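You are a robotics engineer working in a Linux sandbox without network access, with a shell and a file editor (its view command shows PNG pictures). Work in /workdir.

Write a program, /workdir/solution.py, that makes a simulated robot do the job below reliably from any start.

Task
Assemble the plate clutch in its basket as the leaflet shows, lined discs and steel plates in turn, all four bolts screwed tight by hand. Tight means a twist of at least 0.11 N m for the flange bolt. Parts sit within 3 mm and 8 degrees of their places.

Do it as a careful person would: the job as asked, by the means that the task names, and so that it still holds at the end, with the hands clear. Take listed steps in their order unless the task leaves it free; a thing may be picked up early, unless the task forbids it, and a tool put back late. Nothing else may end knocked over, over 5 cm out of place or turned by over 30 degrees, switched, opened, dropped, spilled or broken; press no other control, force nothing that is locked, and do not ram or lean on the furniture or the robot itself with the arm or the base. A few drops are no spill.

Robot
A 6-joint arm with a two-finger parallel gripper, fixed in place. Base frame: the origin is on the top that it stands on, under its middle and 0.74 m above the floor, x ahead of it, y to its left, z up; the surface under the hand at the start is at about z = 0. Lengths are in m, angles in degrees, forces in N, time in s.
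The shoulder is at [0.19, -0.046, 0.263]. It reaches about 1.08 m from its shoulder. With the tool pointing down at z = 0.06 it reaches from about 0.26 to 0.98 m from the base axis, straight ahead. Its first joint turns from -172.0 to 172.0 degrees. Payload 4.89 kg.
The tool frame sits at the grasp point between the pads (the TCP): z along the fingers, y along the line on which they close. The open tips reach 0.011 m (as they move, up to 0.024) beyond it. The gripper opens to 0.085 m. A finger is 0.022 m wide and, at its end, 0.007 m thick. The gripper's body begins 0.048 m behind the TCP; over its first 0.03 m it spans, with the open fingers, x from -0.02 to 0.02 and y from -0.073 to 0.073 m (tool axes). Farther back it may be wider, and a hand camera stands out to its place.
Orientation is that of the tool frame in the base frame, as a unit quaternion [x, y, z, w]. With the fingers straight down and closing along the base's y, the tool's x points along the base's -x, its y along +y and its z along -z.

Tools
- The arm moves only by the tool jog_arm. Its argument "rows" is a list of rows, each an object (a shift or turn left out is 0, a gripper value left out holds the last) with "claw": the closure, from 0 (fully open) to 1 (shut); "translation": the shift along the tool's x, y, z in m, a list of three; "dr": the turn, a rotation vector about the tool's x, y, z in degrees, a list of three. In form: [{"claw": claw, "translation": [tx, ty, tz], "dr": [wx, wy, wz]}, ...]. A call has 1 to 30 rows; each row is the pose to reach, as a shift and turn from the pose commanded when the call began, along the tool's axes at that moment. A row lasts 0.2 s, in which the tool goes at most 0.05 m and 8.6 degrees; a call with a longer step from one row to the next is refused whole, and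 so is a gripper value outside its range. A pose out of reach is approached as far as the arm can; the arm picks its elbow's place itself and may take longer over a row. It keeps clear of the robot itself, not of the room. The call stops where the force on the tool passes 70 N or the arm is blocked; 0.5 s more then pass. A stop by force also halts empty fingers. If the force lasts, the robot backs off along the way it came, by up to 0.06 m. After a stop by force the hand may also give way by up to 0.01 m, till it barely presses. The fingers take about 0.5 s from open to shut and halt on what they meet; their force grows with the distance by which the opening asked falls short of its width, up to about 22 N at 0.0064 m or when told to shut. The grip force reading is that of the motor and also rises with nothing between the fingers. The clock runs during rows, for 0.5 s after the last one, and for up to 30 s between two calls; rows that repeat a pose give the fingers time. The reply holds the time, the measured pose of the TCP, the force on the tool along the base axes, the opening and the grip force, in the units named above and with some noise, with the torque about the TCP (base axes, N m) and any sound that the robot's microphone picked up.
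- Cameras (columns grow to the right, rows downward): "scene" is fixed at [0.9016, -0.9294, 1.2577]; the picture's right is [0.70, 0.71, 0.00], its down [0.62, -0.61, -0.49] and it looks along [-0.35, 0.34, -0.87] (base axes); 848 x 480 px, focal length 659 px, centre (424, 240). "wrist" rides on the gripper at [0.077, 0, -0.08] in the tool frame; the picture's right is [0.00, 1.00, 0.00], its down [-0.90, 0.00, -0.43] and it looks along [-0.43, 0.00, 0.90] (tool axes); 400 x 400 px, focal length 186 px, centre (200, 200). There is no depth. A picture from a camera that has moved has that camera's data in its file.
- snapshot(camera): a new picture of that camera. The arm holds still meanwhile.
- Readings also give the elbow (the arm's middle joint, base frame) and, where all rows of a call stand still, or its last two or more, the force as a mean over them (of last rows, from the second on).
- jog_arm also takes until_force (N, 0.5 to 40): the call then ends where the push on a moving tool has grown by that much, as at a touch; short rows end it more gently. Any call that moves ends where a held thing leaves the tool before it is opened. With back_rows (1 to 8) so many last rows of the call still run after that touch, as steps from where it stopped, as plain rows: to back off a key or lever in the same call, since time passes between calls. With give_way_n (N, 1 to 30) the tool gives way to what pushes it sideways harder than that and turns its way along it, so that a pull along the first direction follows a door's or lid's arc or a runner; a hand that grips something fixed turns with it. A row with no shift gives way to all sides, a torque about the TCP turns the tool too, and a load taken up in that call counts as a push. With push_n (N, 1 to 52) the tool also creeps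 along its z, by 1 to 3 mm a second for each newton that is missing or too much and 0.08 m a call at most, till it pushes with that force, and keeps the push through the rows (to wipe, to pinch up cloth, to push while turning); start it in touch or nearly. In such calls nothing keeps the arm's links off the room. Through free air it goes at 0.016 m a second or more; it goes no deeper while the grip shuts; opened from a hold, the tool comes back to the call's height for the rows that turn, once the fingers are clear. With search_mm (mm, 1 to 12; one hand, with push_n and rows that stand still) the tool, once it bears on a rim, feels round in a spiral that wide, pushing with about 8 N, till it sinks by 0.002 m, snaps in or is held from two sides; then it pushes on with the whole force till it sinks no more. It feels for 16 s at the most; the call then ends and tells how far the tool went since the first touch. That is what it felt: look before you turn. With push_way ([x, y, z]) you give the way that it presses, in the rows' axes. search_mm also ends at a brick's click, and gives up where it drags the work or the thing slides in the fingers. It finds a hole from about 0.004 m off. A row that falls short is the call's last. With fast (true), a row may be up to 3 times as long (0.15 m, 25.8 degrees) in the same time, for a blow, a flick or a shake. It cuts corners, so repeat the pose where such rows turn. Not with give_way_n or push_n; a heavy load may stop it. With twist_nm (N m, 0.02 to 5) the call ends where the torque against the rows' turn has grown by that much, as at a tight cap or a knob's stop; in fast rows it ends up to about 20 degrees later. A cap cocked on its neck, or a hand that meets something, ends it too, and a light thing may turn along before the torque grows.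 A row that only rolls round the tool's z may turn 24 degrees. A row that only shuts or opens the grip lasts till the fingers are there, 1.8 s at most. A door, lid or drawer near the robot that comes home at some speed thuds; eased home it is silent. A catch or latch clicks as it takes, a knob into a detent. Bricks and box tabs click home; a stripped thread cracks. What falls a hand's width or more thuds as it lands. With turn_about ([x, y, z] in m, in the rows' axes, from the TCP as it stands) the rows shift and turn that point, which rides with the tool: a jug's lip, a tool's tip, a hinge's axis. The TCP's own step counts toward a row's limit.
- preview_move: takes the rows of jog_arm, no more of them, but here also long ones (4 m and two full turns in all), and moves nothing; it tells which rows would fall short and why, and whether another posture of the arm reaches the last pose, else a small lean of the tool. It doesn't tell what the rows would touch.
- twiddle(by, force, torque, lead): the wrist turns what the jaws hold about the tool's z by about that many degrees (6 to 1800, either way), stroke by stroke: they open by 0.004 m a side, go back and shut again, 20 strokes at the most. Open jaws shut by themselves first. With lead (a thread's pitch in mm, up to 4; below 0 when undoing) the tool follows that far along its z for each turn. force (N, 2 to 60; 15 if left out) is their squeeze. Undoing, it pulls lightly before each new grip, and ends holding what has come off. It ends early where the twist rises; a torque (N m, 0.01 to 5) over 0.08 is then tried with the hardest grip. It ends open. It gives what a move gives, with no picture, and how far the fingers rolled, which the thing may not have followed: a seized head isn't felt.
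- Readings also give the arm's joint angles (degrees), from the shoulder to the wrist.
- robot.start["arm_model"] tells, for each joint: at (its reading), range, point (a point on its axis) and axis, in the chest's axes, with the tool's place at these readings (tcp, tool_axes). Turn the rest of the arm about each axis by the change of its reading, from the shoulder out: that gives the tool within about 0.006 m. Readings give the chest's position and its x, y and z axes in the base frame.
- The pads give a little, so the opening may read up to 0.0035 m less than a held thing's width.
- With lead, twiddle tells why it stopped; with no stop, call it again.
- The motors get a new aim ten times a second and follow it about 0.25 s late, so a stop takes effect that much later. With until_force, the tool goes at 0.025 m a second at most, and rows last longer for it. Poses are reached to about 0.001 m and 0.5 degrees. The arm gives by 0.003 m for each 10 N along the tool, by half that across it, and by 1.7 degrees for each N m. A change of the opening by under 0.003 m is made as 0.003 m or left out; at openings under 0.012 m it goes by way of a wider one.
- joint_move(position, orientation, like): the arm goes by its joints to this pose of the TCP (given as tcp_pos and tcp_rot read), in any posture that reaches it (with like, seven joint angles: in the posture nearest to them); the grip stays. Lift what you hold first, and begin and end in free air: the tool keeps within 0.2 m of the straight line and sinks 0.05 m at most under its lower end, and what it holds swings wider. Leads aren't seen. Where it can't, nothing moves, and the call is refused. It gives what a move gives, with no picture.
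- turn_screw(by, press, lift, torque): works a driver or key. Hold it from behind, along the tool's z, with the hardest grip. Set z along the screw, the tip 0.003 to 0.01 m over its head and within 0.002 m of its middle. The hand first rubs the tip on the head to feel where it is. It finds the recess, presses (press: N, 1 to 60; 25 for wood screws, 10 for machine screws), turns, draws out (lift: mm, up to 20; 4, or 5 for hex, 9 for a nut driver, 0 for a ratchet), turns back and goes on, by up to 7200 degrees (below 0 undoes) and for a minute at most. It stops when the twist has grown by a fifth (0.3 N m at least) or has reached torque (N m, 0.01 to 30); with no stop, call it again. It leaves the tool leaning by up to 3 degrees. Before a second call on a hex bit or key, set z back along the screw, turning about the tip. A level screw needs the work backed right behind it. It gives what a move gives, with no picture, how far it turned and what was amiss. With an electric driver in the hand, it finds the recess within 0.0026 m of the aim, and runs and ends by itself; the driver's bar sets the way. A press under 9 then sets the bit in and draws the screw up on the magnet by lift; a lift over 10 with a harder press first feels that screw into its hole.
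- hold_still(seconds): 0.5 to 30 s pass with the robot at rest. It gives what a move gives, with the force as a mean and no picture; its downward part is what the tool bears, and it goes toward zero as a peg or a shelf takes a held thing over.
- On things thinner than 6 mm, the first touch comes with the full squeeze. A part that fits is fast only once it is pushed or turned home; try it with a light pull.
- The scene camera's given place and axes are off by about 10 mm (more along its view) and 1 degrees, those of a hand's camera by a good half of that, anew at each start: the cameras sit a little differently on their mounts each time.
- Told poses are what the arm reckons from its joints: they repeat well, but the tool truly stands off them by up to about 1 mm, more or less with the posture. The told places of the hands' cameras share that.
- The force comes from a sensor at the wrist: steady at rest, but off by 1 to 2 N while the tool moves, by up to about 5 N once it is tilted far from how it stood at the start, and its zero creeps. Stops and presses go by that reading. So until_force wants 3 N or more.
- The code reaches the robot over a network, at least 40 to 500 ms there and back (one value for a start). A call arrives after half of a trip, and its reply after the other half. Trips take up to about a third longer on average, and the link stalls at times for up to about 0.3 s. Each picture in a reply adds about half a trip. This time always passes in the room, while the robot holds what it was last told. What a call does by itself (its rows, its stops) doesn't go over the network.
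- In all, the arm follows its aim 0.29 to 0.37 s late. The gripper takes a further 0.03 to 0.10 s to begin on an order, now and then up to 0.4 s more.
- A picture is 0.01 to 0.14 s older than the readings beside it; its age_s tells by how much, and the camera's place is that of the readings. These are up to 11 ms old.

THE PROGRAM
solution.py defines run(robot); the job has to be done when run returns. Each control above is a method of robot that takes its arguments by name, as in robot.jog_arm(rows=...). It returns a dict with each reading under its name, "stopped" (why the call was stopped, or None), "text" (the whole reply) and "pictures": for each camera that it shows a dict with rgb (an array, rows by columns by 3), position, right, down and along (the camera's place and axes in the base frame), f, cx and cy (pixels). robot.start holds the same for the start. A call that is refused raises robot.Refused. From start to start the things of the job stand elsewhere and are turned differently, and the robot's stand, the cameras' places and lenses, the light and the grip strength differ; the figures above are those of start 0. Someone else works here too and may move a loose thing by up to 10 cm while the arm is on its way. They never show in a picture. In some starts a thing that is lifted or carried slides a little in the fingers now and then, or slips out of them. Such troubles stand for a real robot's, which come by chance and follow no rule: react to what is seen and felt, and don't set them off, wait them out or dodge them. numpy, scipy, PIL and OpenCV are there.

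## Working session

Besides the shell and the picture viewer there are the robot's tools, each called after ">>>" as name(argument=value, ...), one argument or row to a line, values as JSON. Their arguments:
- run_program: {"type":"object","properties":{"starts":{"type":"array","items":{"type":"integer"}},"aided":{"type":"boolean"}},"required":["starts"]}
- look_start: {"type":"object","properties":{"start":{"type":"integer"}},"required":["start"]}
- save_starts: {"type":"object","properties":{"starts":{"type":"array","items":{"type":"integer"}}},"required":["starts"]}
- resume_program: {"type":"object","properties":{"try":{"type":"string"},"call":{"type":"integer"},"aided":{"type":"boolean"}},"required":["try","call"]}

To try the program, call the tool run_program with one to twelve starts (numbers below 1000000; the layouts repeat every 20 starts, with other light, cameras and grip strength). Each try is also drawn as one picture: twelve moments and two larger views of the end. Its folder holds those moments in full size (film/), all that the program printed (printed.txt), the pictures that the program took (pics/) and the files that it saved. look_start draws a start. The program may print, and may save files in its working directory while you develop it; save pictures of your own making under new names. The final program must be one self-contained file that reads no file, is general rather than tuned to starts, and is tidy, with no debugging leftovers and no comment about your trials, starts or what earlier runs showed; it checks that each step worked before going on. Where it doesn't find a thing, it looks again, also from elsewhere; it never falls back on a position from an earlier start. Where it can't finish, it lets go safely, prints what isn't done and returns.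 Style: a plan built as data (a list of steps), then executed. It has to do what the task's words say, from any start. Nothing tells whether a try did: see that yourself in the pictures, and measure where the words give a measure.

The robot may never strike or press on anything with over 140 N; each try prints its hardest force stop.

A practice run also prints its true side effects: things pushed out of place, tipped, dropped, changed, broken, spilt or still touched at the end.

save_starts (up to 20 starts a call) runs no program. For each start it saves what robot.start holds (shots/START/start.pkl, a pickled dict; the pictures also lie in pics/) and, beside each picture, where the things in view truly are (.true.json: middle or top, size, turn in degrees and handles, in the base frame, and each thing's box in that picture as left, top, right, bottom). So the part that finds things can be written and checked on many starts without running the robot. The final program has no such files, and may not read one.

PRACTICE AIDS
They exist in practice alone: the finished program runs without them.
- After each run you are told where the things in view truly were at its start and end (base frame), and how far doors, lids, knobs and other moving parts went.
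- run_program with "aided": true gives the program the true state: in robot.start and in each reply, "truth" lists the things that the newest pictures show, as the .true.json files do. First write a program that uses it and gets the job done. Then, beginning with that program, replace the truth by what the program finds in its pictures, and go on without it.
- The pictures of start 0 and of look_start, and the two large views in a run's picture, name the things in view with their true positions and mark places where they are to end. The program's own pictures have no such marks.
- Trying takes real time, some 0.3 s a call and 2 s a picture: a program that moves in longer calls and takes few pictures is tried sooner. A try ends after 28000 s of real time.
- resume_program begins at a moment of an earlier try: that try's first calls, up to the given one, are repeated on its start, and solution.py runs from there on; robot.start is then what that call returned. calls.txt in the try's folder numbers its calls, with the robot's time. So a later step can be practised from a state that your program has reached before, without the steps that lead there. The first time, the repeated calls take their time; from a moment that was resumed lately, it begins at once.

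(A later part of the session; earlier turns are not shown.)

```bash
cd /workdir; cat src/g_job.py src/h_plan.py
```

```text
# ---------------------------------------------------------------- handling

@dataclass(frozen=True)
class Seat:
    """The heights of a part's middle on the way into its place, and how it is pushed in."""
    meets: float            # where it can first run into something
    caught: float           # from where on it falls home by itself
    let_go: float
    push: float = 0.0       # N, with which to feel for the way in


SEATS = {WASHER: Seat(0.069, 0.062, 0.054, 5.0), CENTRE: Seat(0.089, 0.085, 0.068, 12.0),
         DISC: Seat(0.0835, 0.0818, 0.079), PLATE: Seat(0.083, 0.081, 0.078), COVER: Seat(0.103, 0.09, 0.072, 8.0),
         PUSH_PIECE: Seat(0.085, 0.081, 0.072, 6.0), SPRING: Seat(0.1035, 0.099, 0.085, 4.0),
         BOLT: Seat(0.1015, 0.0985, 0.094, 6.0)}
PUSH_PIECE_ON_POST = Seat(0.106, 0.1025, 0.096, 6.0)
HOVER = 0.035               # how far over a grasp the last look is taken
PROBES = [radius * heading(angle) for radius, count in ((0.0, 1), (0.001, 6), (0.002, 10))
          for angle in np.arange(0, 360, 360 / count)]     # where a level hand, whose hold is slight, tries for a hole
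OVER_BASKET = 0.122         # the height at which a part waits over its place
SURVEY = ((0.03, 0.2), (-0.3, -0.1, 0.1, 0.3))      # where the camera looks down from, in the board's axes
WIDE_SURVEY = ((0.02, 0.13, 0.24), (-0.4, -0.2, 0.0, 0.2, 0.4))


@dataclass(eq=False)
class Held:
    """The part in the fingers."""
    part: object
    frame: Frame            # in the tool's frame
    hold: Hold
    taken: Frame            # where the tool stood in taking it
    failures: int = 0


class Hand:
    """Finds parts, takes them and lowers them into place."""

    def __init__(self, robot):
        self.arm = Arm(robot)
        self.eyes = Eyes(self.arm)
        self.bench, self.held = None, None
        self.stale = True           # whether the bench may have changed since it was surveyed
        self.shunned = []           # the frames of grasps that came to nothing

    def survey(self, xs, ys):
        basket = self.bench.basket
        views = [self.eyes.look_down(placed([x, y * (-1) ** k, 0], basket), 0.19, basket[YAW], OPEN)
                 for k, x in enumerate(xs) for y in ys]
        if self.bench.top is None:
            self.bench.map_table(views)
        self.bench.refresh(views)
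        self.stale = False

    def look_in(self):
        """A picture straight down into the basket."""
        self.bench.things = [thing for thing in self.bench.things if not self.bench.in_basket(thing.pose)]
        return self.eyes.look_down(self.bench.basket, 0.125, self.bench.basket[YAW], 0.05)

    def search_basket(self, part):
        basket = self.bench.basket
        views = [self.look_in()] + [self.eyes.look_down(placed([0.04, y, 0], basket), 0.14, basket[YAW])
                                    for y in (-0.05, 0.05)]
        self.bench.find_astray(part, views)

    def locate(self, part):
        """Looks for the loose parts of this kind, in more places for as long as one of them is missing."""
        if self.held:
            return
        if self.stale:
            self.survey(*SURVEY)
        if self.bench.missing(part):
            self.search_basket(part)
        if sum(thing.part is part for thing in self.bench.things) < self.bench.loose[part]:
            self.survey(*WIDE_SURVEY)

    def look_closely(self, point):
        """Measures the parts round this point anew, from straight above and from one side."""
        basket, views = self.bench.basket, []
        aside = heading(basket[YAW] + 90.0)
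        for spot in (point[:3] + 0.06 * np.sign((point - basket)[:3] @ aside) * aside, point[:3]):
            option = self.choose([Option(Frame.tool(spot * [1, 1, 0] - CAMERA_OFFSET * heading(side) + height * UP, side),
                                         (height - 0.13) / 0.03)
                                  for side in basket[YAW] + SIDES[::3] for height in (0.13, 0.16, 0.19)], (OPEN,))
            views.append(self.eyes.look(option.frame, OPEN) if option else self.eyes.look_down(spot, 0.19, basket[YAW]))
        self.bench.refresh(views, point, 0.03)

    def choose(self, options, widths=None, floor=0.0, without=None):
        """The least awkward of the options that leaves the hand room and that the arm reaches, or None."""
        def awkward(option):
            frame = option.frame
            shunned = sum(apart(frame.place, other.place) < 0.004 and frame.angle_to(other) < 12 for other in self.shunned)
            return option.awkward + 2 * shunned + (frame.tilt < 30) * abs(wrap(frame.side - self.bench.basket[YAW])) / 360

        solids, ranked = self.bench.solids(floor, without), []
        for cost, option in sorted(((awkward(option), option) for option in options), key=lambda pair: pair[0]):
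            if sum(other <= cost for other, _ in ranked) >= 4:
                break
            if self.arm.may_reach(option.frame):
                room = clearance(option.frame, widths or (option.hold.before, option.hold.width), solids, floor)
                if room > 0.0003:
                    ranked.append((cost + 4 * max(0.0, 1 - room / 0.0035) ** 2, option))
        ranked.sort(key=lambda pair: pair[0])
        return next((option for _, option in ranked[:8] if self.arm.reaches(option.frame)), None)

    def astray(self, part):
        """The things of this kind that are in the basket without being home."""
        return [thing for thing in self.bench.things if thing.part is part and self.bench.in_basket(thing.pose)]

    def candidates(self, part):
        """What to take next: one that is astray, or else the surest of its kind, those that lie and near ones first."""
        bench = self.bench
        things = sorted((thing for thing in bench.things if thing.part is part), key=lambda thing: -thing.sureness)
        return self.astray(part) or sorted(things[:bench.loose[part]],
                                           key=lambda thing: (thing.upright, apart(thing.pose, bench.basket)))

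    def fetch(self, part):
        """Takes a loose part of this kind so that it can go straight to its place, shifting it first if need be."""
        bench = self.bench
        if self.held and self.held.failures > 1:
            self.lay_down()
        for _ in range(4):
            if self.held:
                return
            ways = (shifting_grasps, fitting_grasps) if self.astray(part) else (fitting_grasps, shifting_grasps)
            for thing in self.candidates(part)[:1]:
                missed = any(apart(thing.pose, frame.place) < 0.06 for frame in self.shunned)
                if not self.astray(part) and (missed or isinstance(part, Turned) and not thing.upright):
                    self.look_closely(thing.pose)
            things = self.candidates(part)
            for grasps, thing in product(ways, things):
                option = self.choose(grasps(thing, bench.under(thing)), floor=bench.under(thing), without=thing)
                if option:
                    self.take(thing, option)
                    if grasps is shifting_grasps:
                        self.lay_down()
                    break
            else:
                self.stale = True
                raise Trouble(f'no {part.name} is within reach' if things else f'no {part.name} is to be seen')
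        if not self.held:
            raise Trouble(f'the {part.name} cannot be laid where it is easy to take')

    def take(self, thing, option):
        arm, part, hold, pose, frame = self.arm, thing.part, option.hold, thing.pose, option.frame
        way = -frame.axes.apply(UP) if part in (CENTRE, COVER) else UP
        arm.travel(frame.shifted(HOVER * way), hold.before)
        self.shunned.append(frame)
        self.stale = True
        if not self.bench.in_basket(pose):
            pose = self.bench.confirm(thing, self.eyes.snap())
            if pose is None:
                raise Trouble(f'the {part.name} is not where it was seen')
            frame = Frame.of(pose) * Frame.of(thing.pose).inv() * frame
        self.bench.things.remove(thing)
        if arm.lower(frame, 0.005, 4.0, way) and arm.tool.place[Z] > frame.place[Z] + 0.0012:
            raise Trouble(f'the fingers met something on the way to the {part.name}')
        if hold.brushing:
            arm.lower(frame.shifted(-0.004 * UP), 0.001, 3.0)
        arm.grip(*hold.stages)
        if hold.spread:
            arm.spread(hold.spread)
        self.held = Held(part, in_hand(part, pose, arm.tool), hold, arm.tool)
        self.check_hold()
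        arm.rise()
        self.check_hold()
        self.shunned.pop()
        self.stale = False

    def check_hold(self):
        held = self.held
        if not held.hold.held[0] <= self.arm.width <= held.hold.held[1]:
            self.abandon()
            raise Trouble(f'the fingers do not hold the {held.part.name}')

    def abandon(self):
        """Ends a doubtful hold. Unless the fingers are shut on nothing, they let go where they took the part."""
        arm, held = self.arm, self.held
        self.held, self.stale = None, True
        if arm.width > 0.003 and np.linalg.norm(arm.tool.place - held.taken.place) > 0.005:
            arm.travel(held.taken.shifted(HOVER * UP))
            arm.lower(held.taken, 0.005, 3.0)
        arm.let_go(held.hold.after)

    def measure_held(self):
        """Measures how a flat part sits in the fingers, which hide what shows the turn of the centre."""
        held, tool, view = self.held, self.arm.tool, self.eyes.snap()
        part, turning = held.part, () if held.part is CENTRE else held.part.turning
        guesses = [tool * Frame(held.frame.place, Rot.from_euler('y', swing, degrees=True) * held.frame.axes)
                   for swing in (0, 3.5, -3.5)]
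        pose = max((scan(part, guess.pose, [view], 0.003, 0.001, part.turns(4.5 * len(turning), 1.5),
                         np.arange(-0.004, 0.0091, 0.001)) for guess in guesses), key=lambda found: found[1])[0]
        level = fit(part, pose * [1, 1, 1, 1, 0, 0], [view], (X, Y, Z) + turning)
        pose = plainer(part, level, fit(part, pose, [view], (X, Y, Z, PITCH, ROLL) + turning), [view])
        if score(part, pose, [view])[0] > 0.4:
            held.frame = tool.inv() * Frame.of(pose)
        elif part in RINGS:
            self.abandon()
            raise Trouble(f'the {part.name} is not to be seen on the fingers')

    def carrying(self, poses):
        """The options of holding the part at these poses. A level hand comes best from the side away from the arm."""
        for pose, awkward in poses:
            frame = Frame.of(pose) * self.held.frame.inv()
            wrist = bearing(frame.axes.apply(-UP))
            yield Option(frame, awkward + (frame.tilt > 30) * abs(wrap(wrist - bearing(frame.place - COLUMN))) / 60,
                         self.held.hold, np.array(pose))

    def release(self):
        hold, self.held = self.held.hold, None
        self.arm.let_go(hold.after)
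        self.arm.rise(0.145)

    def free_rests(self):
        """Poses for the held ring or washer on blocks that bear nothing."""
        bench, part, lay = self.bench, self.held.part, self.held.taken * self.held.frame
        for spot in placed(RESTS[part], bench.basket) + part.height / 2 * UP:
            if all(apart(spot, thing.pose) > part.radius + 0.015 for thing in bench.things) and apart(spot, COLUMN) > 0.3:
                yield from (([*spot, lay.pose[YAW] + turn, 0, 0], apart(spot, lay.place) / 0.3) for turn in SIDES)

    def free_spots(self):
        """Poses for the held part on the board, as it lay before. One that stood on its head is tipped over."""
        bench, held, lay = self.bench, self.held, self.held.taken * self.held.frame
        flat, axes, fall = isinstance(held.part, Flat), lay.axes, 0.0005
        if not flat and held.part is not SPRING and axes.apply(UP)[Z] < -0.9:
            axes, fall = Rot.from_rotvec(55 * heading(held.taken.side - 90.0), degrees=True) * axes, 0.005
        axis = axes.apply(UP)
        rest = held.part.height / 2 if flat else held.part.drop(np.degrees(np.arccos(np.clip(axis[Z], -1, 1))))
        spots = placed(box(np.arange(0.02, 0.2, 0.02), np.arange(-0.36, 0.37, 0.02), (BOARD_TOP + rest + fall,)), bench.basket)
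        rooms = beside(spots, bench.solids(BOARD_TOP)).min(axis=1) - (held.part.radius if flat else 0.0)
        facing = bearing(axis) if abs(axis[Z]) < 0.9 else held.taken.side
        for (spot, room), turn in product(zip(spots, rooms), (0, 45, -45, 90, -90)):
            if room > 0.005 and apart(spot, COLUMN) > 0.33:
                yield (Frame(spot, axes).turned(bench.basket[YAW] + turn - facing).pose,
                       max(0.0, 0.04 - room) / 0.005 + apart(spot, lay.place) / 0.3 + abs(turn) / 90)

    def lay_down(self):
        """Lays the held part where there is room all round it, and looks how it came to rest."""
        arm, bench, part, hold = self.arm, self.bench, self.held.part, self.held.hold
        poses = self.free_rests() if part in RESTS else self.free_spots()
        option = self.choose(self.carrying(poses), (hold.width, hold.after), BOARD_TOP)
        if option is None:
            raise Trouble(f'there is no room to lay the {part.name} down')
        arm.travel(option.frame.shifted(0.02 * UP))
        self.check_hold()
        arm.lower(option.frame.shifted(-0.001 * UP), 0.002, 3.0)
        self.release()
        if isinstance(part, Turned):
            self.look_closely(option.pose)
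        else:
            view = self.eyes.look_down(option.pose, 0.15, bench.basket[YAW], OPEN)
            bench.refresh([view], option.pose, 0.03)

    def insert(self, spots, yaws, seat):
        """Lowers the held part into the best of these spots and lets go."""
        arm, held = self.arm, self.held
        part, wide = held.part, held.part in (CENTRE, COVER, *RINGS)
        heights = (OVER_BASKET,) if wide else np.linspace(seat.let_go, seat.caught - 0.0015, 4)
        leans = (0, -4, -8) if held.frame.tilt > 45 else (0,)       # a level hand may need its wrist a little higher
        poses = (((Frame.of([*spot[:2], z - part.height / 2, yaw, lean, 0]) * Frame(part.height / 2 * UP, Rot.identity())).pose,
                  (z - heights[0]) / 0.006 + 0.1 * rank - lean / 4)
                 for (rank, spot), z, yaw, lean in product(enumerate(spots), heights, yaws, leans))
        option = self.choose(self.carrying(poses), (held.hold.width, held.hold.after), 0.082 if wide else 0.0)
        held.failures += 1 if option else 2
        if option is None:
            raise Trouble(f'the hand has no room to put the {part.name} in')

        def tool_at(z):
            return Frame.of([*option.pose[:2], z, *option.pose[YAW:]]) * held.frame.inv()

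        def height():
            return (arm.tool * held.frame).place[Z]

        arm.travel(tool_at(OVER_BASKET))
        self.check_hold()
        if isinstance(part, Flat):
            self.measure_held()
        lowest, caught = seat.let_go if wide else option.pose[Z], seat.caught
        if part in RINGS:
            lowest = max(lowest, CENTRE_RIM + 0.002 + fingertip(arm.width) - tool_at(0.0).place[Z])
            caught = max(caught, lowest + 0.0015)
        stopped = (arm.lower(tool_at(max(seat.meets + 0.003, lowest)), 0.005, 3.0)
                   or arm.lower(tool_at(lowest), 0.0013, 3.5))
        if stopped and option.frame.tilt > 30:
            for offset in PROBES:
                if height() < caught:
                    break
                arm.move(tool_at(seat.meets + 0.0015).shifted(offset))
                arm.lower(tool_at(lowest).shifted(offset), 0.0013, 5.0)
        elif stopped and seat.push and height() > (lowest + 0.003 if wide else caught):
            arm.press(seat.push, search_mm=3)
        self.check_hold()
        if height() > caught:
            raise Trouble(f'the {part.name} did not go in')
        self.release()

    def recover(self, trouble=None):
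        """Gets the hand out into free air after trouble."""
        if isinstance(trouble, Slip):
            self.held, self.stale = None, True
        self.arm.rise()
        if self.held:
            self.check_hold()


# ---------------------------------------------------------------- the clutch

THREAD_PITCH = 0.001
TIGHT = 0.11                # N m
HEAD_HIGH, HEAD_LOW = 0.0995, 0.093     # where the fingertips take a bolt that is just put in, and one that is home


class Job(Hand):
    """The steps of the plan. Each has an action and a check."""

    def __init__(self, robot):
        super().__init__(robot)
        self.centre = None          # the pose of the splined centre in the basket
        self.sprung, self.filled, self.bolted = set(), set(), set()     # posts, by their bearings

    def post(self, angle, z=0.0):
        """The pose of a part that stands on the axis of this post."""
        return np.array([*placed(POST_CIRCLE * heading(angle), self.centre)[:2], z, 0, 0, 0])

    def posts(self, but):
        return [self.post(angle) for angle in POST_BEARINGS if angle not in but]

    def find_bench(self, step):
        self.bench = Bench(self.eyes.find_basket())

    def bench_is_known(self, step):
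        return self.bench is not None

    def turn_of(self, part):
        """The yaw at which a flat part meshes: with the centre's splines and posts, or with the basket's."""
        return (self.centre if part in (PLATE, COVER) else self.bench.basket)[YAW]

    def fit_flat(self, step):
        part = step.part
        self.locate(part)
        if part in RINGS and self.astray(part):
            return self.coax(self.astray(part)[0])
        self.fetch(part)
        yaws = SIDES if part is WASHER else self.turn_of(part) + np.arange(0, 360, part.period)
        self.insert([self.centre if part is COVER else self.bench.basket], yaws, SEATS[part])

    def coax(self, ring):
        """Wiggles a ring that hangs on the splines or in the slots, with the fingertips on its face."""
        arm, basket = self.arm, self.bench.basket
        top = ring.pose[Z] + ring.part.height / 2
        frame = tips_at([*basket[:2], top], basket[YAW], 0.0, OPEN)
        arm.travel(frame.at_height(0.115), OPEN)
        arm.lower(frame.shifted(-0.003 * UP), 0.0015, 3.0)
        turn = wrap(self.turn_of(ring.part) - ring.pose[YAW], ring.part.period)
        arm.jog([arm.row(arm.aim.turned(share * turn + wiggle)) for share, wiggle
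                 in ((0.3, 0), (0.6, 0), (1, 0), (1, 3), (1, 6), (1, 2), (1, -2), (1, -6), (1, -3), (1, 0))], push_n=3)
        arm.rise(0.145)

    def washer_is_home(self, step):
        """It is seen as a true circle round the shaft, down on the basket's floor."""
        view, home = self.look_in(), self.bench.basket + [0, 0, step.height, 0, 0, 0]
        if judged(WASHER, fit(WASHER, home, [view], (X, Y), (2.0, 1.5)), [view]).sureness < 0.58:
            return False
        self.bench.fix(Thing(WASHER, home))
        return True

    def flat_is_home(self, step):
        """It is seen on the basket's axis at its height. A plate's teeth are hidden there."""
        part, view = step.part, self.look_in()
        model = part.outline if part is PLATE else part
        home = np.array([*self.bench.basket[:2], step.height, self.turn_of(part), 0, 0])
        pose = scan(model, home, [view], 0.003, 0.001, model.turns(9, 1.5), (-0.001, 0.0, 0.001))[0]
        pose = fit(model, pose, [view], (X, Y, Z) + model.turning, (2.0, 1.5))
        if judged(model, pose, [view]).sureness < 0.45 or pose[Z] > step.height + 0.003:
            return False
        if part is CENTRE:
            home = self.centre = np.array([*pose[:2], step.height, pose[YAW], 0, 0])
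        self.measure_posts(view)
        self.bench.fix(Thing(part, home))
        return True

    def measure_posts(self, view):
        """Notes which posts no longer show their dark hole in a bright ring, and measures the centre by the others."""
        if self.centre is None:
            return
        ends = {angle: around(1, POST_END, phase=angle) for angle in POST_BEARINGS}
        self.filled = set()
        for angle, edges in ends.items():
            pose = scan(Flat('post', marks=(edges,)), self.centre, [view], 0.0025, 0.0005)[0]
            hole, ring = (view.brightness(arc(radius, 0.02, at=POST_CIRCLE * heading(angle)), pose)
                          for radius in (0.001, 0.0037))
            if np.percentile(hole, 80) > np.percentile(ring, 20) - 0.25:
                self.filled.add(angle)
        if len(self.filled) < 4:
            posts = Flat('posts', marks=tuple(ends[angle] for angle in ends if angle not in self.filled))
            pose = scan(posts, self.centre, [view], 0.0005, 0.0005, np.arange(-5, 6))[0]
            pose = fit(posts, pose, [view], (X, Y, YAW), (1.5, 1.0))
            if score(posts, pose, [view])[0] > 0.5:
                self.centre = pose

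    def fit_push_piece(self, step):
        """One that is taken lying is only stood in a post, to be taken from above at the next attempt."""
        self.locate(PUSH_PIECE)
        self.fetch(PUSH_PIECE)
        if self.held.frame.tilt > 45:
            self.insert(self.posts(but=()), SIDES, PUSH_PIECE_ON_POST)
        else:
            self.insert([self.bench.basket], SIDES, SEATS[PUSH_PIECE])

    def push_piece_is_home(self, step):
        """Its dark collar hides the shaft's bright end all round, and the centre's boss shows all round the collar."""
        view, basket = self.look_in(), self.bench.basket
        collar, boss = view.brightness(arc(0.0065, 0.0705), basket), view.brightness(arc(0.0122, 0.0655), basket)
        self.measure_posts(view)
        self.bench.things += [Thing(PUSH_PIECE, self.post(angle, 0.0985)) for angle in self.filled]
        if np.percentile(collar, 85) > np.percentile(boss, 25) - 0.1:
            return False
        self.bench.fix(Thing(PUSH_PIECE, basket + [0, 0, step.height, 0, 0, 0]))
        return True

    def fit_spring(self, step):
        self.locate(SPRING)
        self.fetch(SPRING)
        self.insert(self.posts(but=self.sprung), SIDES, SEATS[SPRING])

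    def spring_is_home(self, step):
        """It is seen right down in its pocket, with the end of the post in its middle."""
        view = self.look_in()
        self.measure_posts(view)
        for angle in set(POST_BEARINGS) - self.sprung - self.filled:
            poses = [self.post(angle, step.height + rise) for rise in (0.0, 0.016, 0.027)]
            patch = Patch(view, poses[1], 'blue', 0)
            likes = [likeness(SPRING, pose, [patch], 0.0775) for pose in poses]
            if likes[0] >= max(0.4, *likes):
                self.sprung.add(angle)
                self.bench.fix(Thing(SPRING, poses[0]))
        return len(self.sprung) >= step.count

    def fit_bolt(self, step):
        """A bolt that stands in a post is screwed home. If there is none, one is put in first."""
        def stands(thing):
            return abs(thing.axis[Z]) > 0.9 and any(apart(thing.pose, post) < 0.006 for post in self.posts(but=()))

        self.locate(BOLT)
        if not self.filled - self.bolted or not all(map(stands, self.astray(BOLT))):
            self.fetch(BOLT)
            self.insert(self.posts(but=self.bolted), SIDES, SEATS[BOLT])
            self.measure_posts(self.look_in())
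        for angle in list(self.filled - self.bolted)[:1]:
            self.screw(self.post(angle))
            self.bolted.add(angle)
            self.bench.fix(Thing(BOLT, self.post(angle, step.height)))

    def bolt_is_tight(self, step):
        """It was felt to be tight, and it is seen in its post."""
        self.measure_posts(self.look_in())
        return len(self.bolted & self.filled) >= step.count

    def screw(self, post):
        """Turns the bolt in this post home, stroke by stroke, and tightens it."""
        arm, hold = self.arm, HOLDS[BOLT]

        def rolls(frame, to, step=ROW_ROLL):
            angles = np.linspace(0, to - arm.wrist, 2 + int(abs(to - arm.wrist) / step))[1:]
            return [dict(translation=arm.row(frame)['translation'], dr=[0, 0, float(angle)]) for angle in angles]

        def wind_back(tips, to):
            frame = Frame(np.array([*post[:2], tips + fingertip(hold.width)]), arm.aim.axes)
            rows = rolls(frame, to)
            arm.jog([dict(translation=rows[0]['translation'], claw=claw(hold.after))] * 2 + rows + [dict(rows[-1], claw=1.0)])
            if not hold.held[0] < arm.width < 0.0195:
                self.stale = True
                arm.grip(hold.after)
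                raise Trouble('the bolt is not in its post')

        tips = HEAD_HIGH
        frame = tips_at([*post[:2], tips], self.bench.basket[YAW], 0.0, hold.width)
        arm.travel(frame.shifted(0.015 * UP), hold.before, 0.145)
        if arm.lower(frame, 0.002, 4.0):
            raise Trouble('the fingers met the head of the bolt')
        for _ in range(12):
            wind_back(tips, -WRIST_LIMIT)
            if arm.jog(rolls(arm.aim, WRIST_LIMIT), push_n=2, twist_nm=0.1):
                wind_back(tips, -100.0)
                if self.tighten():
                    return arm.rise(0.145)
            tips = max(HEAD_LOW, tips - 1.15 * THREAD_PITCH)
        arm.grip(hold.after)
        raise Trouble('the bolt does not get tight')

    def tighten(self):
        """Twists on till the head's corners force the jaws apart. Returns whether that took enough torque."""
        arm = self.arm

        def feel(*rows):
            arm.jog(list(rows))
            return arm.reading['wrist_torque'][Z], arm.width

        feel(*(dict(dr=[0, 0, 6.0 * k]) for k in range(1, 16)))
        twists, widths = zip(*(feel(dict(dr=[0, 0, 5.0])) for _ in range(12)))
        idle = np.mean([feel(dict(claw=claw(HOLDS[BOLT].after)))[0] for _ in range(3)])
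        return np.ptp(widths) > 0.001 and np.mean(sorted(twists)[-3:]) - idle > TIGHT

    def stand_clear(self):
        """Puts down whatever is still held, at worst where it was taken, and takes the hand up out of the way."""
        with suppress(Trouble):
            self.recover()
            if self.held:
                self.lay_down()
        if self.held:
            self.abandon()
        self.arm.rise(0.3)


# ---------------------------------------------------------------- the plan

@dataclass(frozen=True)
class Step:
    name: str
    action: object
    check: object
    part: object = None
    height: float = 0.0     # of the part's middle when it is home
    count: int = 1          # how many parts of its kind are home after the step


PLAN = [
    Step('find the basket', Job.find_bench, Job.bench_is_known),
    Step('centre washer', Job.fit_flat, Job.washer_is_home, WASHER, 0.047),
    Step('splined centre', Job.fit_flat, Job.flat_is_home, CENTRE, 0.068),
    *[Step(f'{part.name} {1 + k // 2}', Job.fit_flat, Job.flat_is_home, part, 0.0535 + 0.0023 * k, 1 + k // 2)
      for k, part in enumerate([DISC, PLATE] * 3 + [DISC])],
    Step('push piece', Job.fit_push_piece, Job.push_piece_is_home, PUSH_PIECE, 0.073),
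    Step('spring cover', Job.fit_flat, Job.flat_is_home, COVER, 0.073),
    *[Step(f'spring {1 + k}', Job.fit_spring, Job.spring_is_home, SPRING, 0.076, 1 + k) for k in range(4)],
    *[Step(f'flange bolt {1 + k}', Job.fit_bolt, Job.bolt_is_tight, BOLT, 0.088, 1 + k) for k in range(4)],
]
ATTEMPTS = 8


def perform(job, step, troubles):
    """Tries a step until its check is passed. Returns whether it was."""
    def attempt(action, *arguments):
        try:
            return action(job, *arguments)
        except troubles as trouble:
            print(f'{step.name}: {trouble}')
            with suppress(*troubles):
                job.recover(trouble)

    for _ in range(ATTEMPTS):
        attempt(step.action, step)
        if job.held is None and attempt(step.check, step):
            return True
    return False


def run(robot):
    job, troubles = Job(robot), (Trouble, robot.Refused)
    left = list(PLAN)
    while left and perform(job, left[0], troubles):
        left.pop(0)
    try:
        job.stand_clear()
    except troubles as trouble:
        print(f'standing clear: {trouble}')
    print('Not done: ' + ', '.join(step.name for step in left) if left else 'The clutch is assembled.')
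```

>>> run_program(
  starts=[141,143,147,155,145,149],
  aided=true,
)

```text
start 141: the program ran to its end; ended at 305 s after 145 calls; force stops 0; side effects: none; picture: runs/040_start141/film.png
truly, at the start (base frame, m): centre washer middle [0.497, -0.38, 0.021], turned 90.0 degrees; splined centre middle [0.467, -0.485, 0.032], turned 90.0 degrees; lined disc middle [0.287, -0.626, 0.026], turned 90.0 degrees; toothed steel plate middle [0.287, -0.204, 0.025], turned 90.0 degrees; lined disc middle [0.287, -0.77, 0.026], turned 90.0 degrees; toothed steel plate middle [0.287, -0.06, 0.025], turned 90.0 degrees; lined disc middle [0.457, -0.626, 0.026], turned 90.0 degrees; toothed steel plate middle [0.457, -0.204, 0.025], turned 90.0 degrees; lined disc middle [0.457, -0.77, 0.026], turned 90.0 degrees; push piece middle [0.445, -0.341, 0.03], turned 142.0 degrees; spring cover middle [0.457, -0.06, 0.027], turned 90.0 degrees; blue spring middle [0.374, -0.525, 0.027], turned 90.0 degrees; blue spring middle [0.316, -0.534, 0.027], turned -163.0 degrees; blue spring middle [0.278, -0.525, 0.027], turned 90.0 degrees; blue spring middle [0.238, -0.537, 0.027], turned 143.0 degrees; flange bolt middle [0.399, -0.343, 0.022], turned -62.0 degrees
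truly, at the end (base frame, m): centre washer middle [0.406, -0.46, 0.016], turned -17.0 degrees; splined centre middle [0.467, -0.485, 0.032], turned 90.0 degrees; lined disc middle [0.287, -0.626, 0.026], turned 90.0 degrees; toothed steel plate middle [0.287, -0.204, 0.025], turned 90.0 degrees; lined disc middle [0.287, -0.77, 0.026], turned 90.0 degrees; toothed steel plate middle [0.287, -0.06, 0.025], turned 90.0 degrees; lined disc middle [0.457, -0.626, 0.026], turned 90.0 degrees; toothed steel plate middle [0.457, -0.204, 0.025], turned 90.0 degrees; lined disc middle [0.457, -0.77, 0.026], turned 90.0 degrees; push piece middle [0.445, -0.341, 0.03], turned 142.0 degrees; spring cover middle [0.457, -0.06, 0.027], turned 90.0 degrees; blue spring middle [0.374, -0.525, 0.027], turned 90.0 degrees; blue spring middle [0.316, -0.534, 0.027], turned -163.0 degrees; blue spring middle [0.278, -0.525, 0.027], turned 90.0 degrees; blue spring middle [0.238, -0.537, 0.027], turned 143.0 degrees; flange bolt middle [0.399, -0.343, 0.022], turned -62.0 degrees
centre washer: dropped on purpose
centre washer: dropped on purpose
centre washer: dropped on purpose
centre washer: no centre washer is within reach
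centre washer: no centre washer is within reach
CRASH ution.py", line 1945, in new
    if after: after(self, r, *a, **k)
              ~~~~~^^^^^^^^^^^^^^^^^^
  File "solution.py", line 2029, in _rec
    if _nos[0] > 1: _nos[0] = 0; raise RuntimeError('giving up')
                                 ^^^^^^^^^^^^^^^^^^^^^^^^^^^^^^^
RuntimeError: giving up

start 143: the program ran to its end; ended at 521 s after 267 calls; force stops 0; side effects: none; picture: runs/040_start143/film.png
truly, at the start (base frame, m): centre washer middle [0.497, -0.38, 0.021], turned 90.0 degrees; splined centre middle [0.467, -0.485, 0.032], turned 90.0 degrees; lined disc middle [0.287, -0.626, 0.026], turned 90.0 degrees; toothed steel plate middle [0.287, -0.204, 0.025], turned 90.0 degrees; lined disc middle [0.287, -0.77, 0.026], turned 90.0 degrees; toothed steel plate middle [0.287, -0.06, 0.025], turned 90.0 degrees; lined disc middle [0.457, -0.626, 0.026], turned 90.0 degrees; toothed steel plate middle [0.457, -0.204, 0.025], turned 90.0 degrees; lined disc middle [0.457, -0.77, 0.026], turned 90.0 degrees; push piece middle [0.45, -0.323, 0.03], turned -86.0 degrees; spring cover middle [0.457, -0.06, 0.027], turned 90.0 degrees; blue spring middle [0.374, -0.525, 0.027], turned 90.0 degrees; blue spring middle [0.414, -0.346, 0.027], turned 90.0 degrees; blue spring middle [0.278, -0.525, 0.027], turned 90.0 degrees; blue spring middle [0.341, -0.533, 0.027], turned -45.0 degrees; flange bolt middle [0.403, -0.381, 0.022], turned 26.0 degrees
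truly, at the end (base frame, m): centre washer middle [0.314, -0.453, 0.046], turned 45.0 degrees; splined centre middle [0.467, -0.485, 0.032], turned 90.0 degrees; lined disc middle [0.287, -0.626, 0.026], turned 90.0 degrees; toothed steel plate middle [0.287, -0.204, 0.025], turned 90.0 degrees; lined disc middle [0.287, -0.77, 0.026], turned 90.0 degrees; toothed steel plate middle [0.287, -0.06, 0.025], turned 90.0 degrees; lined disc middle [0.457, -0.626, 0.026], turned 90.0 degrees; toothed steel plate middle [0.457, -0.204, 0.025], turned 90.0 degrees; lined disc middle [0.457, -0.77, 0.026], turned 90.0 degrees; push piece middle [0.45, -0.323, 0.03], turned -86.0 degrees; spring cover middle [0.457, -0.06, 0.027], turned 90.0 degrees; blue spring middle [0.374, -0.525, 0.027], turned 90.0 degrees; blue spring middle [0.414, -0.346, 0.027], turned 90.0 degrees; blue spring middle [0.278, -0.525, 0.027], turned 90.0 degrees; blue spring middle [0.341, -0.533, 0.027], turned -45.0 degrees; flange bolt middle [0.402, -0.375, 0.022], turned 83.0 degrees
centre washer: dropped on purpose
centre washer: the part slipped out of the fingers
centre washer: the part slipped out of the fingers
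centre washer: the part slipped out of the fingers
centre washer: the part slipped out of the fingers
centre washer: the fingers do not hold the centre washer
centre washer: the fingers met something on the way to the centre washer
centre washer: the fingers met something on the way to the centre washer
LEFT ['centre washer'] time 521.1

start 147: the program ran to its end; ended at 638 s after 410 calls; force stops 0; side effects: none; picture: runs/040_start147/film.png
truly, at the start (base frame, m): centre washer middle [0.547, -0.38, 0.021], turned 90.0 degrees; splined centre middle [0.517, -0.485, 0.032], turned 90.0 degrees; lined disc middle [0.337, -0.626, 0.026], turned 90.0 degrees; toothed steel plate middle [0.337, -0.204, 0.025], turned 90.0 degrees; lined disc middle [0.337, -0.77, 0.026], turned 90.0 degrees; toothed steel plate middle [0.337, -0.06, 0.025], turned 90.0 degrees; lined disc middle [0.507, -0.626, 0.026], turned 90.0 degrees; toothed steel plate middle [0.507, -0.204, 0.025], turned 90.0 degrees; lined disc middle [0.507, -0.77, 0.026], turned 90.0 degrees; push piece middle [0.464, -0.354, 0.03], turned -92.0 degrees; spring cover middle [0.507, -0.06, 0.027], turned 90.0 degrees; blue spring middle [0.424, -0.525, 0.027], turned 90.0 degrees; blue spring middle [0.376, -0.525, 0.027], turned 90.0 degrees; blue spring middle [0.318, -0.512, 0.027], turned 11.0 degrees; blue spring middle [0.253, -0.519, 0.027], turned 92.0 degrees; flange bolt middle [0.444, -0.305, 0.026], turned 90.0 degrees
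truly, at the end (base frame, m): centre washer middle [0.347, -0.415, 0.047], turned -118.0 degrees; splined centre middle [0.473, -0.452, 0.047], turned 88.0 degrees; lined disc middle [0.337, -0.626, 0.026], turned 90.0 degrees; toothed steel plate middle [0.337, -0.204, 0.025], turned 90.0 degrees; lined disc middle [0.337, -0.77, 0.026], turned 90.0 degrees; toothed steel plate middle [0.337, -0.06, 0.025], turned 90.0 degrees; lined disc middle [0.507, -0.626, 0.026], turned 90.0 degrees; toothed steel plate middle [0.507, -0.204, 0.025], turned 90.0 degrees; lined disc middle [0.507, -0.77, 0.026], turned 90.0 degrees; push piece middle [0.464, -0.354, 0.03], turned -92.0 degrees; spring cover middle [0.507, -0.06, 0.027], turned 90.0 degrees; blue spring middle [0.424, -0.525, 0.027], turned 90.0 degrees; blue spring middle [0.376, -0.525, 0.027], turned 90.0 degrees; blue spring middle [0.318, -0.512, 0.027], turned 11.0 degrees; blue spring middle [0.253, -0.519, 0.027], turned 92.0 degrees; flange bolt middle [0.444, -0.305, 0.026], turned 90.0 degrees
centre washer: dropped on purpose
centre washer: dropped on purpose
centre washer: the hand has no room to put the centre washer in
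centre washer: there is no room to lay the centre washer down
centre washer: the part slipped out of the fingers
centre washer: the fingers met something on the way to the centre washer
splined centre: dropped on purpose
splined centre: dropped on purpose
splined centre: the arm fell short of a pose
splined centre: the arm fell short of a pose
splined centre: the arm fell short of a pose
splined centre: the arm fell short of a pose
splined centre: the arm fell short of a pose
splined centre: the arm fell short of a pose
LEFT ['splined centre'] time 637.4

start 155: the program ran to its end; ended at 418 s after 228 calls; force stops 0; side effects: none; picture: runs/040_start155/film.png
truly, at the start (base frame, m): centre washer middle [0.547, -0.33, 0.021], turned 90.0 degrees; splined centre middle [0.517, -0.435, 0.032], turned 90.0 degrees; lined disc middle [0.337, -0.576, 0.026], turned 90.0 degrees; toothed steel plate middle [0.337, -0.154, 0.025], turned 90.0 degrees; lined disc middle [0.337, -0.72, 0.026], turned 90.0 degrees; toothed steel plate middle [0.337, -0.01, 0.025], turned 90.0 degrees; lined disc middle [0.507, -0.576, 0.026], turned 90.0 degrees; toothed steel plate middle [0.507, -0.154, 0.025], turned 90.0 degrees; lined disc middle [0.507, -0.72, 0.026], turned 90.0 degrees; push piece middle [0.506, -0.263, 0.03], turned 173.0 degrees; spring cover middle [0.507, -0.01, 0.027], turned 90.0 degrees; blue spring middle [0.409, -0.467, 0.027], turned -117.0 degrees; blue spring middle [0.376, -0.475, 0.027], turned 90.0 degrees; blue spring middle [0.256, -0.471, 0.027], turned 150.0 degrees; blue spring middle [0.294, -0.474, 0.027], turned 10.0 degrees; flange bolt middle [0.447, -0.284, 0.022], turned -141.0 degrees
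truly, at the end (base frame, m): centre washer middle [0.459, -0.404, 0.016], turned -4.0 degrees; splined centre middle [0.517, -0.435, 0.032], turned 90.0 degrees; lined disc middle [0.337, -0.576, 0.026], turned 90.0 degrees; toothed steel plate middle [0.337, -0.154, 0.025], turned 90.0 degrees; lined disc middle [0.337, -0.72, 0.026], turned 90.0 degrees; toothed steel plate middle [0.337, -0.01, 0.025], turned 90.0 degrees; lined disc middle [0.507, -0.576, 0.026], turned 90.0 degrees; toothed steel plate middle [0.507, -0.154, 0.025], turned 90.0 degrees; lined disc middle [0.507, -0.72, 0.026], turned 90.0 degrees; push piece middle [0.506, -0.263, 0.03], turned 173.0 degrees; spring cover middle [0.507, -0.01, 0.027], turned 90.0 degrees; blue spring middle [0.409, -0.467, 0.027], turned -118.0 degrees; blue spring middle [0.376, -0.475, 0.027], turned 90.0 degrees; flange bolt middle [0.442, -0.281, 0.022], turned 162.0 degrees; flange bolt middle [0.396, -0.255, 0.026], turned 90.0 degrees; flange bolt middle [0.348, -0.255, 0.026], turned 90.0 degrees
centre washer: dropped on purpose
centre washer: the hand has no room to put the centre washer in
centre washer: there is no room to lay the centre washer down
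centre washer: dropped on purpose
centre washer: the part slipped out of the fingers
centre washer: the part slipped out of the fingers
centre washer: no centre washer is within reach
centre washer: no centre washer is within reach
CRASH ution.py", line 1945, in new
    if after: after(self, r, *a, **k)
              ~~~~~^^^^^^^^^^^^^^^^^^
  File "solution.py", line 2029, in _rec
    if _nos[0] > 1: _nos[0] = 0; raise RuntimeError('giving up')
                                 ^^^^^^^^^^^^^^^^^^^^^^^^^^^^^^^
RuntimeError: giving up

start 145: the program ran to its end; ended at 476 s after 231 calls; force stops 0; side effects: none; picture: runs/040_start145/film.png
truly, at the start (base frame, m): centre washer middle [0.547, -0.38, 0.021], turned 90.0 degrees; splined centre middle [0.517, -0.485, 0.032], turned 90.0 degrees; lined disc middle [0.337, -0.626, 0.026], turned 90.0 degrees; toothed steel plate middle [0.337, -0.204, 0.025], turned 90.0 degrees; lined disc middle [0.337, -0.77, 0.026], turned 90.0 degrees; toothed steel plate middle [0.337, -0.06, 0.025], turned 90.0 degrees; lined disc middle [0.507, -0.626, 0.026], turned 90.0 degrees; toothed steel plate middle [0.507, -0.204, 0.025], turned 90.0 degrees; lined disc middle [0.507, -0.77, 0.026], turned 90.0 degrees; push piece middle [0.547, -0.31, 0.032], turned 90.0 degrees; spring cover middle [0.507, -0.06, 0.027], turned 90.0 degrees; blue spring middle [0.424, -0.525, 0.027], turned 90.0 degrees; blue spring middle [0.468, -0.339, 0.027], turned -160.0 degrees; blue spring middle [0.49, -0.385, 0.027], turned -64.0 degrees; blue spring middle [0.28, -0.525, 0.027], turned 90.0 degrees; flange bolt middle [0.444, -0.305, 0.026], turned 90.0 degrees
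truly, at the end (base frame, m): centre washer middle [0.418, -0.392, 0.047], turned 85.0 degrees; splined centre middle [0.542, -0.488, 0.032], turned 90.0 degrees; lined disc middle [0.361, -0.628, 0.026], turned 90.0 degrees; toothed steel plate middle [0.362, -0.206, 0.025], turned 90.0 degrees; lined disc middle [0.361, -0.772, 0.026], turned 90.0 degrees; toothed steel plate middle [0.362, -0.062, 0.025], turned 90.0 degrees; lined disc middle [0.531, -0.629, 0.026], turned 90.0 degrees; toothed steel plate middle [0.529, -0.206, 0.025], turned 90.0 degrees; lined disc middle [0.531, -0.773, 0.026], turned 90.0 degrees; push piece middle [0.573, -0.313, 0.032], turned 90.0 degrees; spring cover middle [0.532, -0.062, 0.027], turned 90.0 degrees; blue spring middle [0.449, -0.527, 0.027], turned 90.0 degrees; blue spring middle [0.49, -0.341, 0.027], turned -160.0 degrees; blue spring middle [0.513, -0.387, 0.027], turned -64.0 degrees; blue spring middle [0.305, -0.527, 0.027], turned 90.0 degrees; flange bolt middle [0.47, -0.307, 0.026], turned 90.0 degrees
centre washer: dropped on purpose
centre washer: the hand has no room to put the centre washer in
centre washer: there is no room to lay the centre washer down
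centre washer: the part slipped out of the fingers
centre washer: the part slipped out of the fingers
centre washer: dropped on purpose
centre washer: the arm fell short of a pose
centre washer: the arm fell short of a pose
LEFT ['centre washer'] time 475.5

start 149: the program ran to its end; ended at 421 s after 192 calls; force stops 0; side effects: none; picture: runs/040_start149/film.png
truly, at the start (base frame, m): centre washer middle [0.497, -0.38, 0.021], turned 90.0 degrees; splined centre middle [0.467, -0.485, 0.032], turned 90.0 degrees; lined disc middle [0.287, -0.626, 0.026], turned 90.0 degrees; toothed steel plate middle [0.287, -0.204, 0.025], turned 90.0 degrees; lined disc middle [0.287, -0.77, 0.026], turned 90.0 degrees; toothed steel plate middle [0.287, -0.06, 0.025], turned 90.0 degrees; lined disc middle [0.457, -0.626, 0.026], turned 90.0 degrees; toothed steel plate middle [0.457, -0.204, 0.025], turned 90.0 degrees; lined disc middle [0.457, -0.77, 0.026], turned 90.0 degrees; push piece middle [0.401, -0.344, 0.03], turned -86.0 degrees; spring cover middle [0.457, -0.06, 0.027], turned 90.0 degrees; blue spring middle [0.374, -0.525, 0.027], turned 90.0 degrees; blue spring middle [0.326, -0.525, 0.027], turned 90.0 degrees; blue spring middle [0.278, -0.525, 0.027], turned 90.0 degrees; blue spring middle [0.23, -0.525, 0.027], turned 90.0 degrees; flange bolt middle [0.419, -0.391, 0.022], turned 6.0 degrees
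truly, at the end (base frame, m): centre washer middle [0.283, -0.368, 0.046], turned 142.0 degrees; splined centre middle [0.467, -0.485, 0.032], turned 90.0 degrees; lined disc middle [0.287, -0.626, 0.026], turned 90.0 degrees; toothed steel plate middle [0.287, -0.204, 0.025], turned 90.0 degrees; lined disc middle [0.287, -0.77, 0.026], turned 90.0 degrees; toothed steel plate middle [0.287, -0.06, 0.025], turned 90.0 degrees; lined disc middle [0.457, -0.626, 0.026], turned 90.0 degrees; toothed steel plate middle [0.457, -0.204, 0.025], turned 90.0 degrees; lined disc middle [0.457, -0.77, 0.026], turned 90.0 degrees; push piece middle [0.401, -0.344, 0.03], turned -86.0 degrees; spring cover middle [0.457, -0.06, 0.027], turned 90.0 degrees; blue spring middle [0.374, -0.525, 0.027], turned 90.0 degrees; blue spring middle [0.326, -0.525, 0.027], turned 90.0 degrees; blue spring middle [0.278, -0.525, 0.027], turned 90.0 degrees; blue spring middle [0.23, -0.525, 0.027], turned 90.0 degrees; flange bolt middle [0.42, -0.385, 0.022], turned 62.0 degrees
centre washer: dropped on purpose
centre washer: the part slipped out of the fingers
centre washer: dropped on purpose
centre washer: the fingers met something on the way to the centre washer
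centre washer: the fingers met something on the way to the centre washer
centre washer: the arm was stopped (stopped in row 17: the arm was blocked (forearm on something outside); the commanded pose is now the measured one)
centre washer: the arm was stopped (stopped in row 17: the arm was blocked (forearm on something outside); the commanded pose is now the measured one)
centre washer: the arm was stopped (stopped in row 17: the arm was blocked (forearm on something outside); the commanded pose is now the measured one)
LEFT ['centre washer'] time 420.5
```

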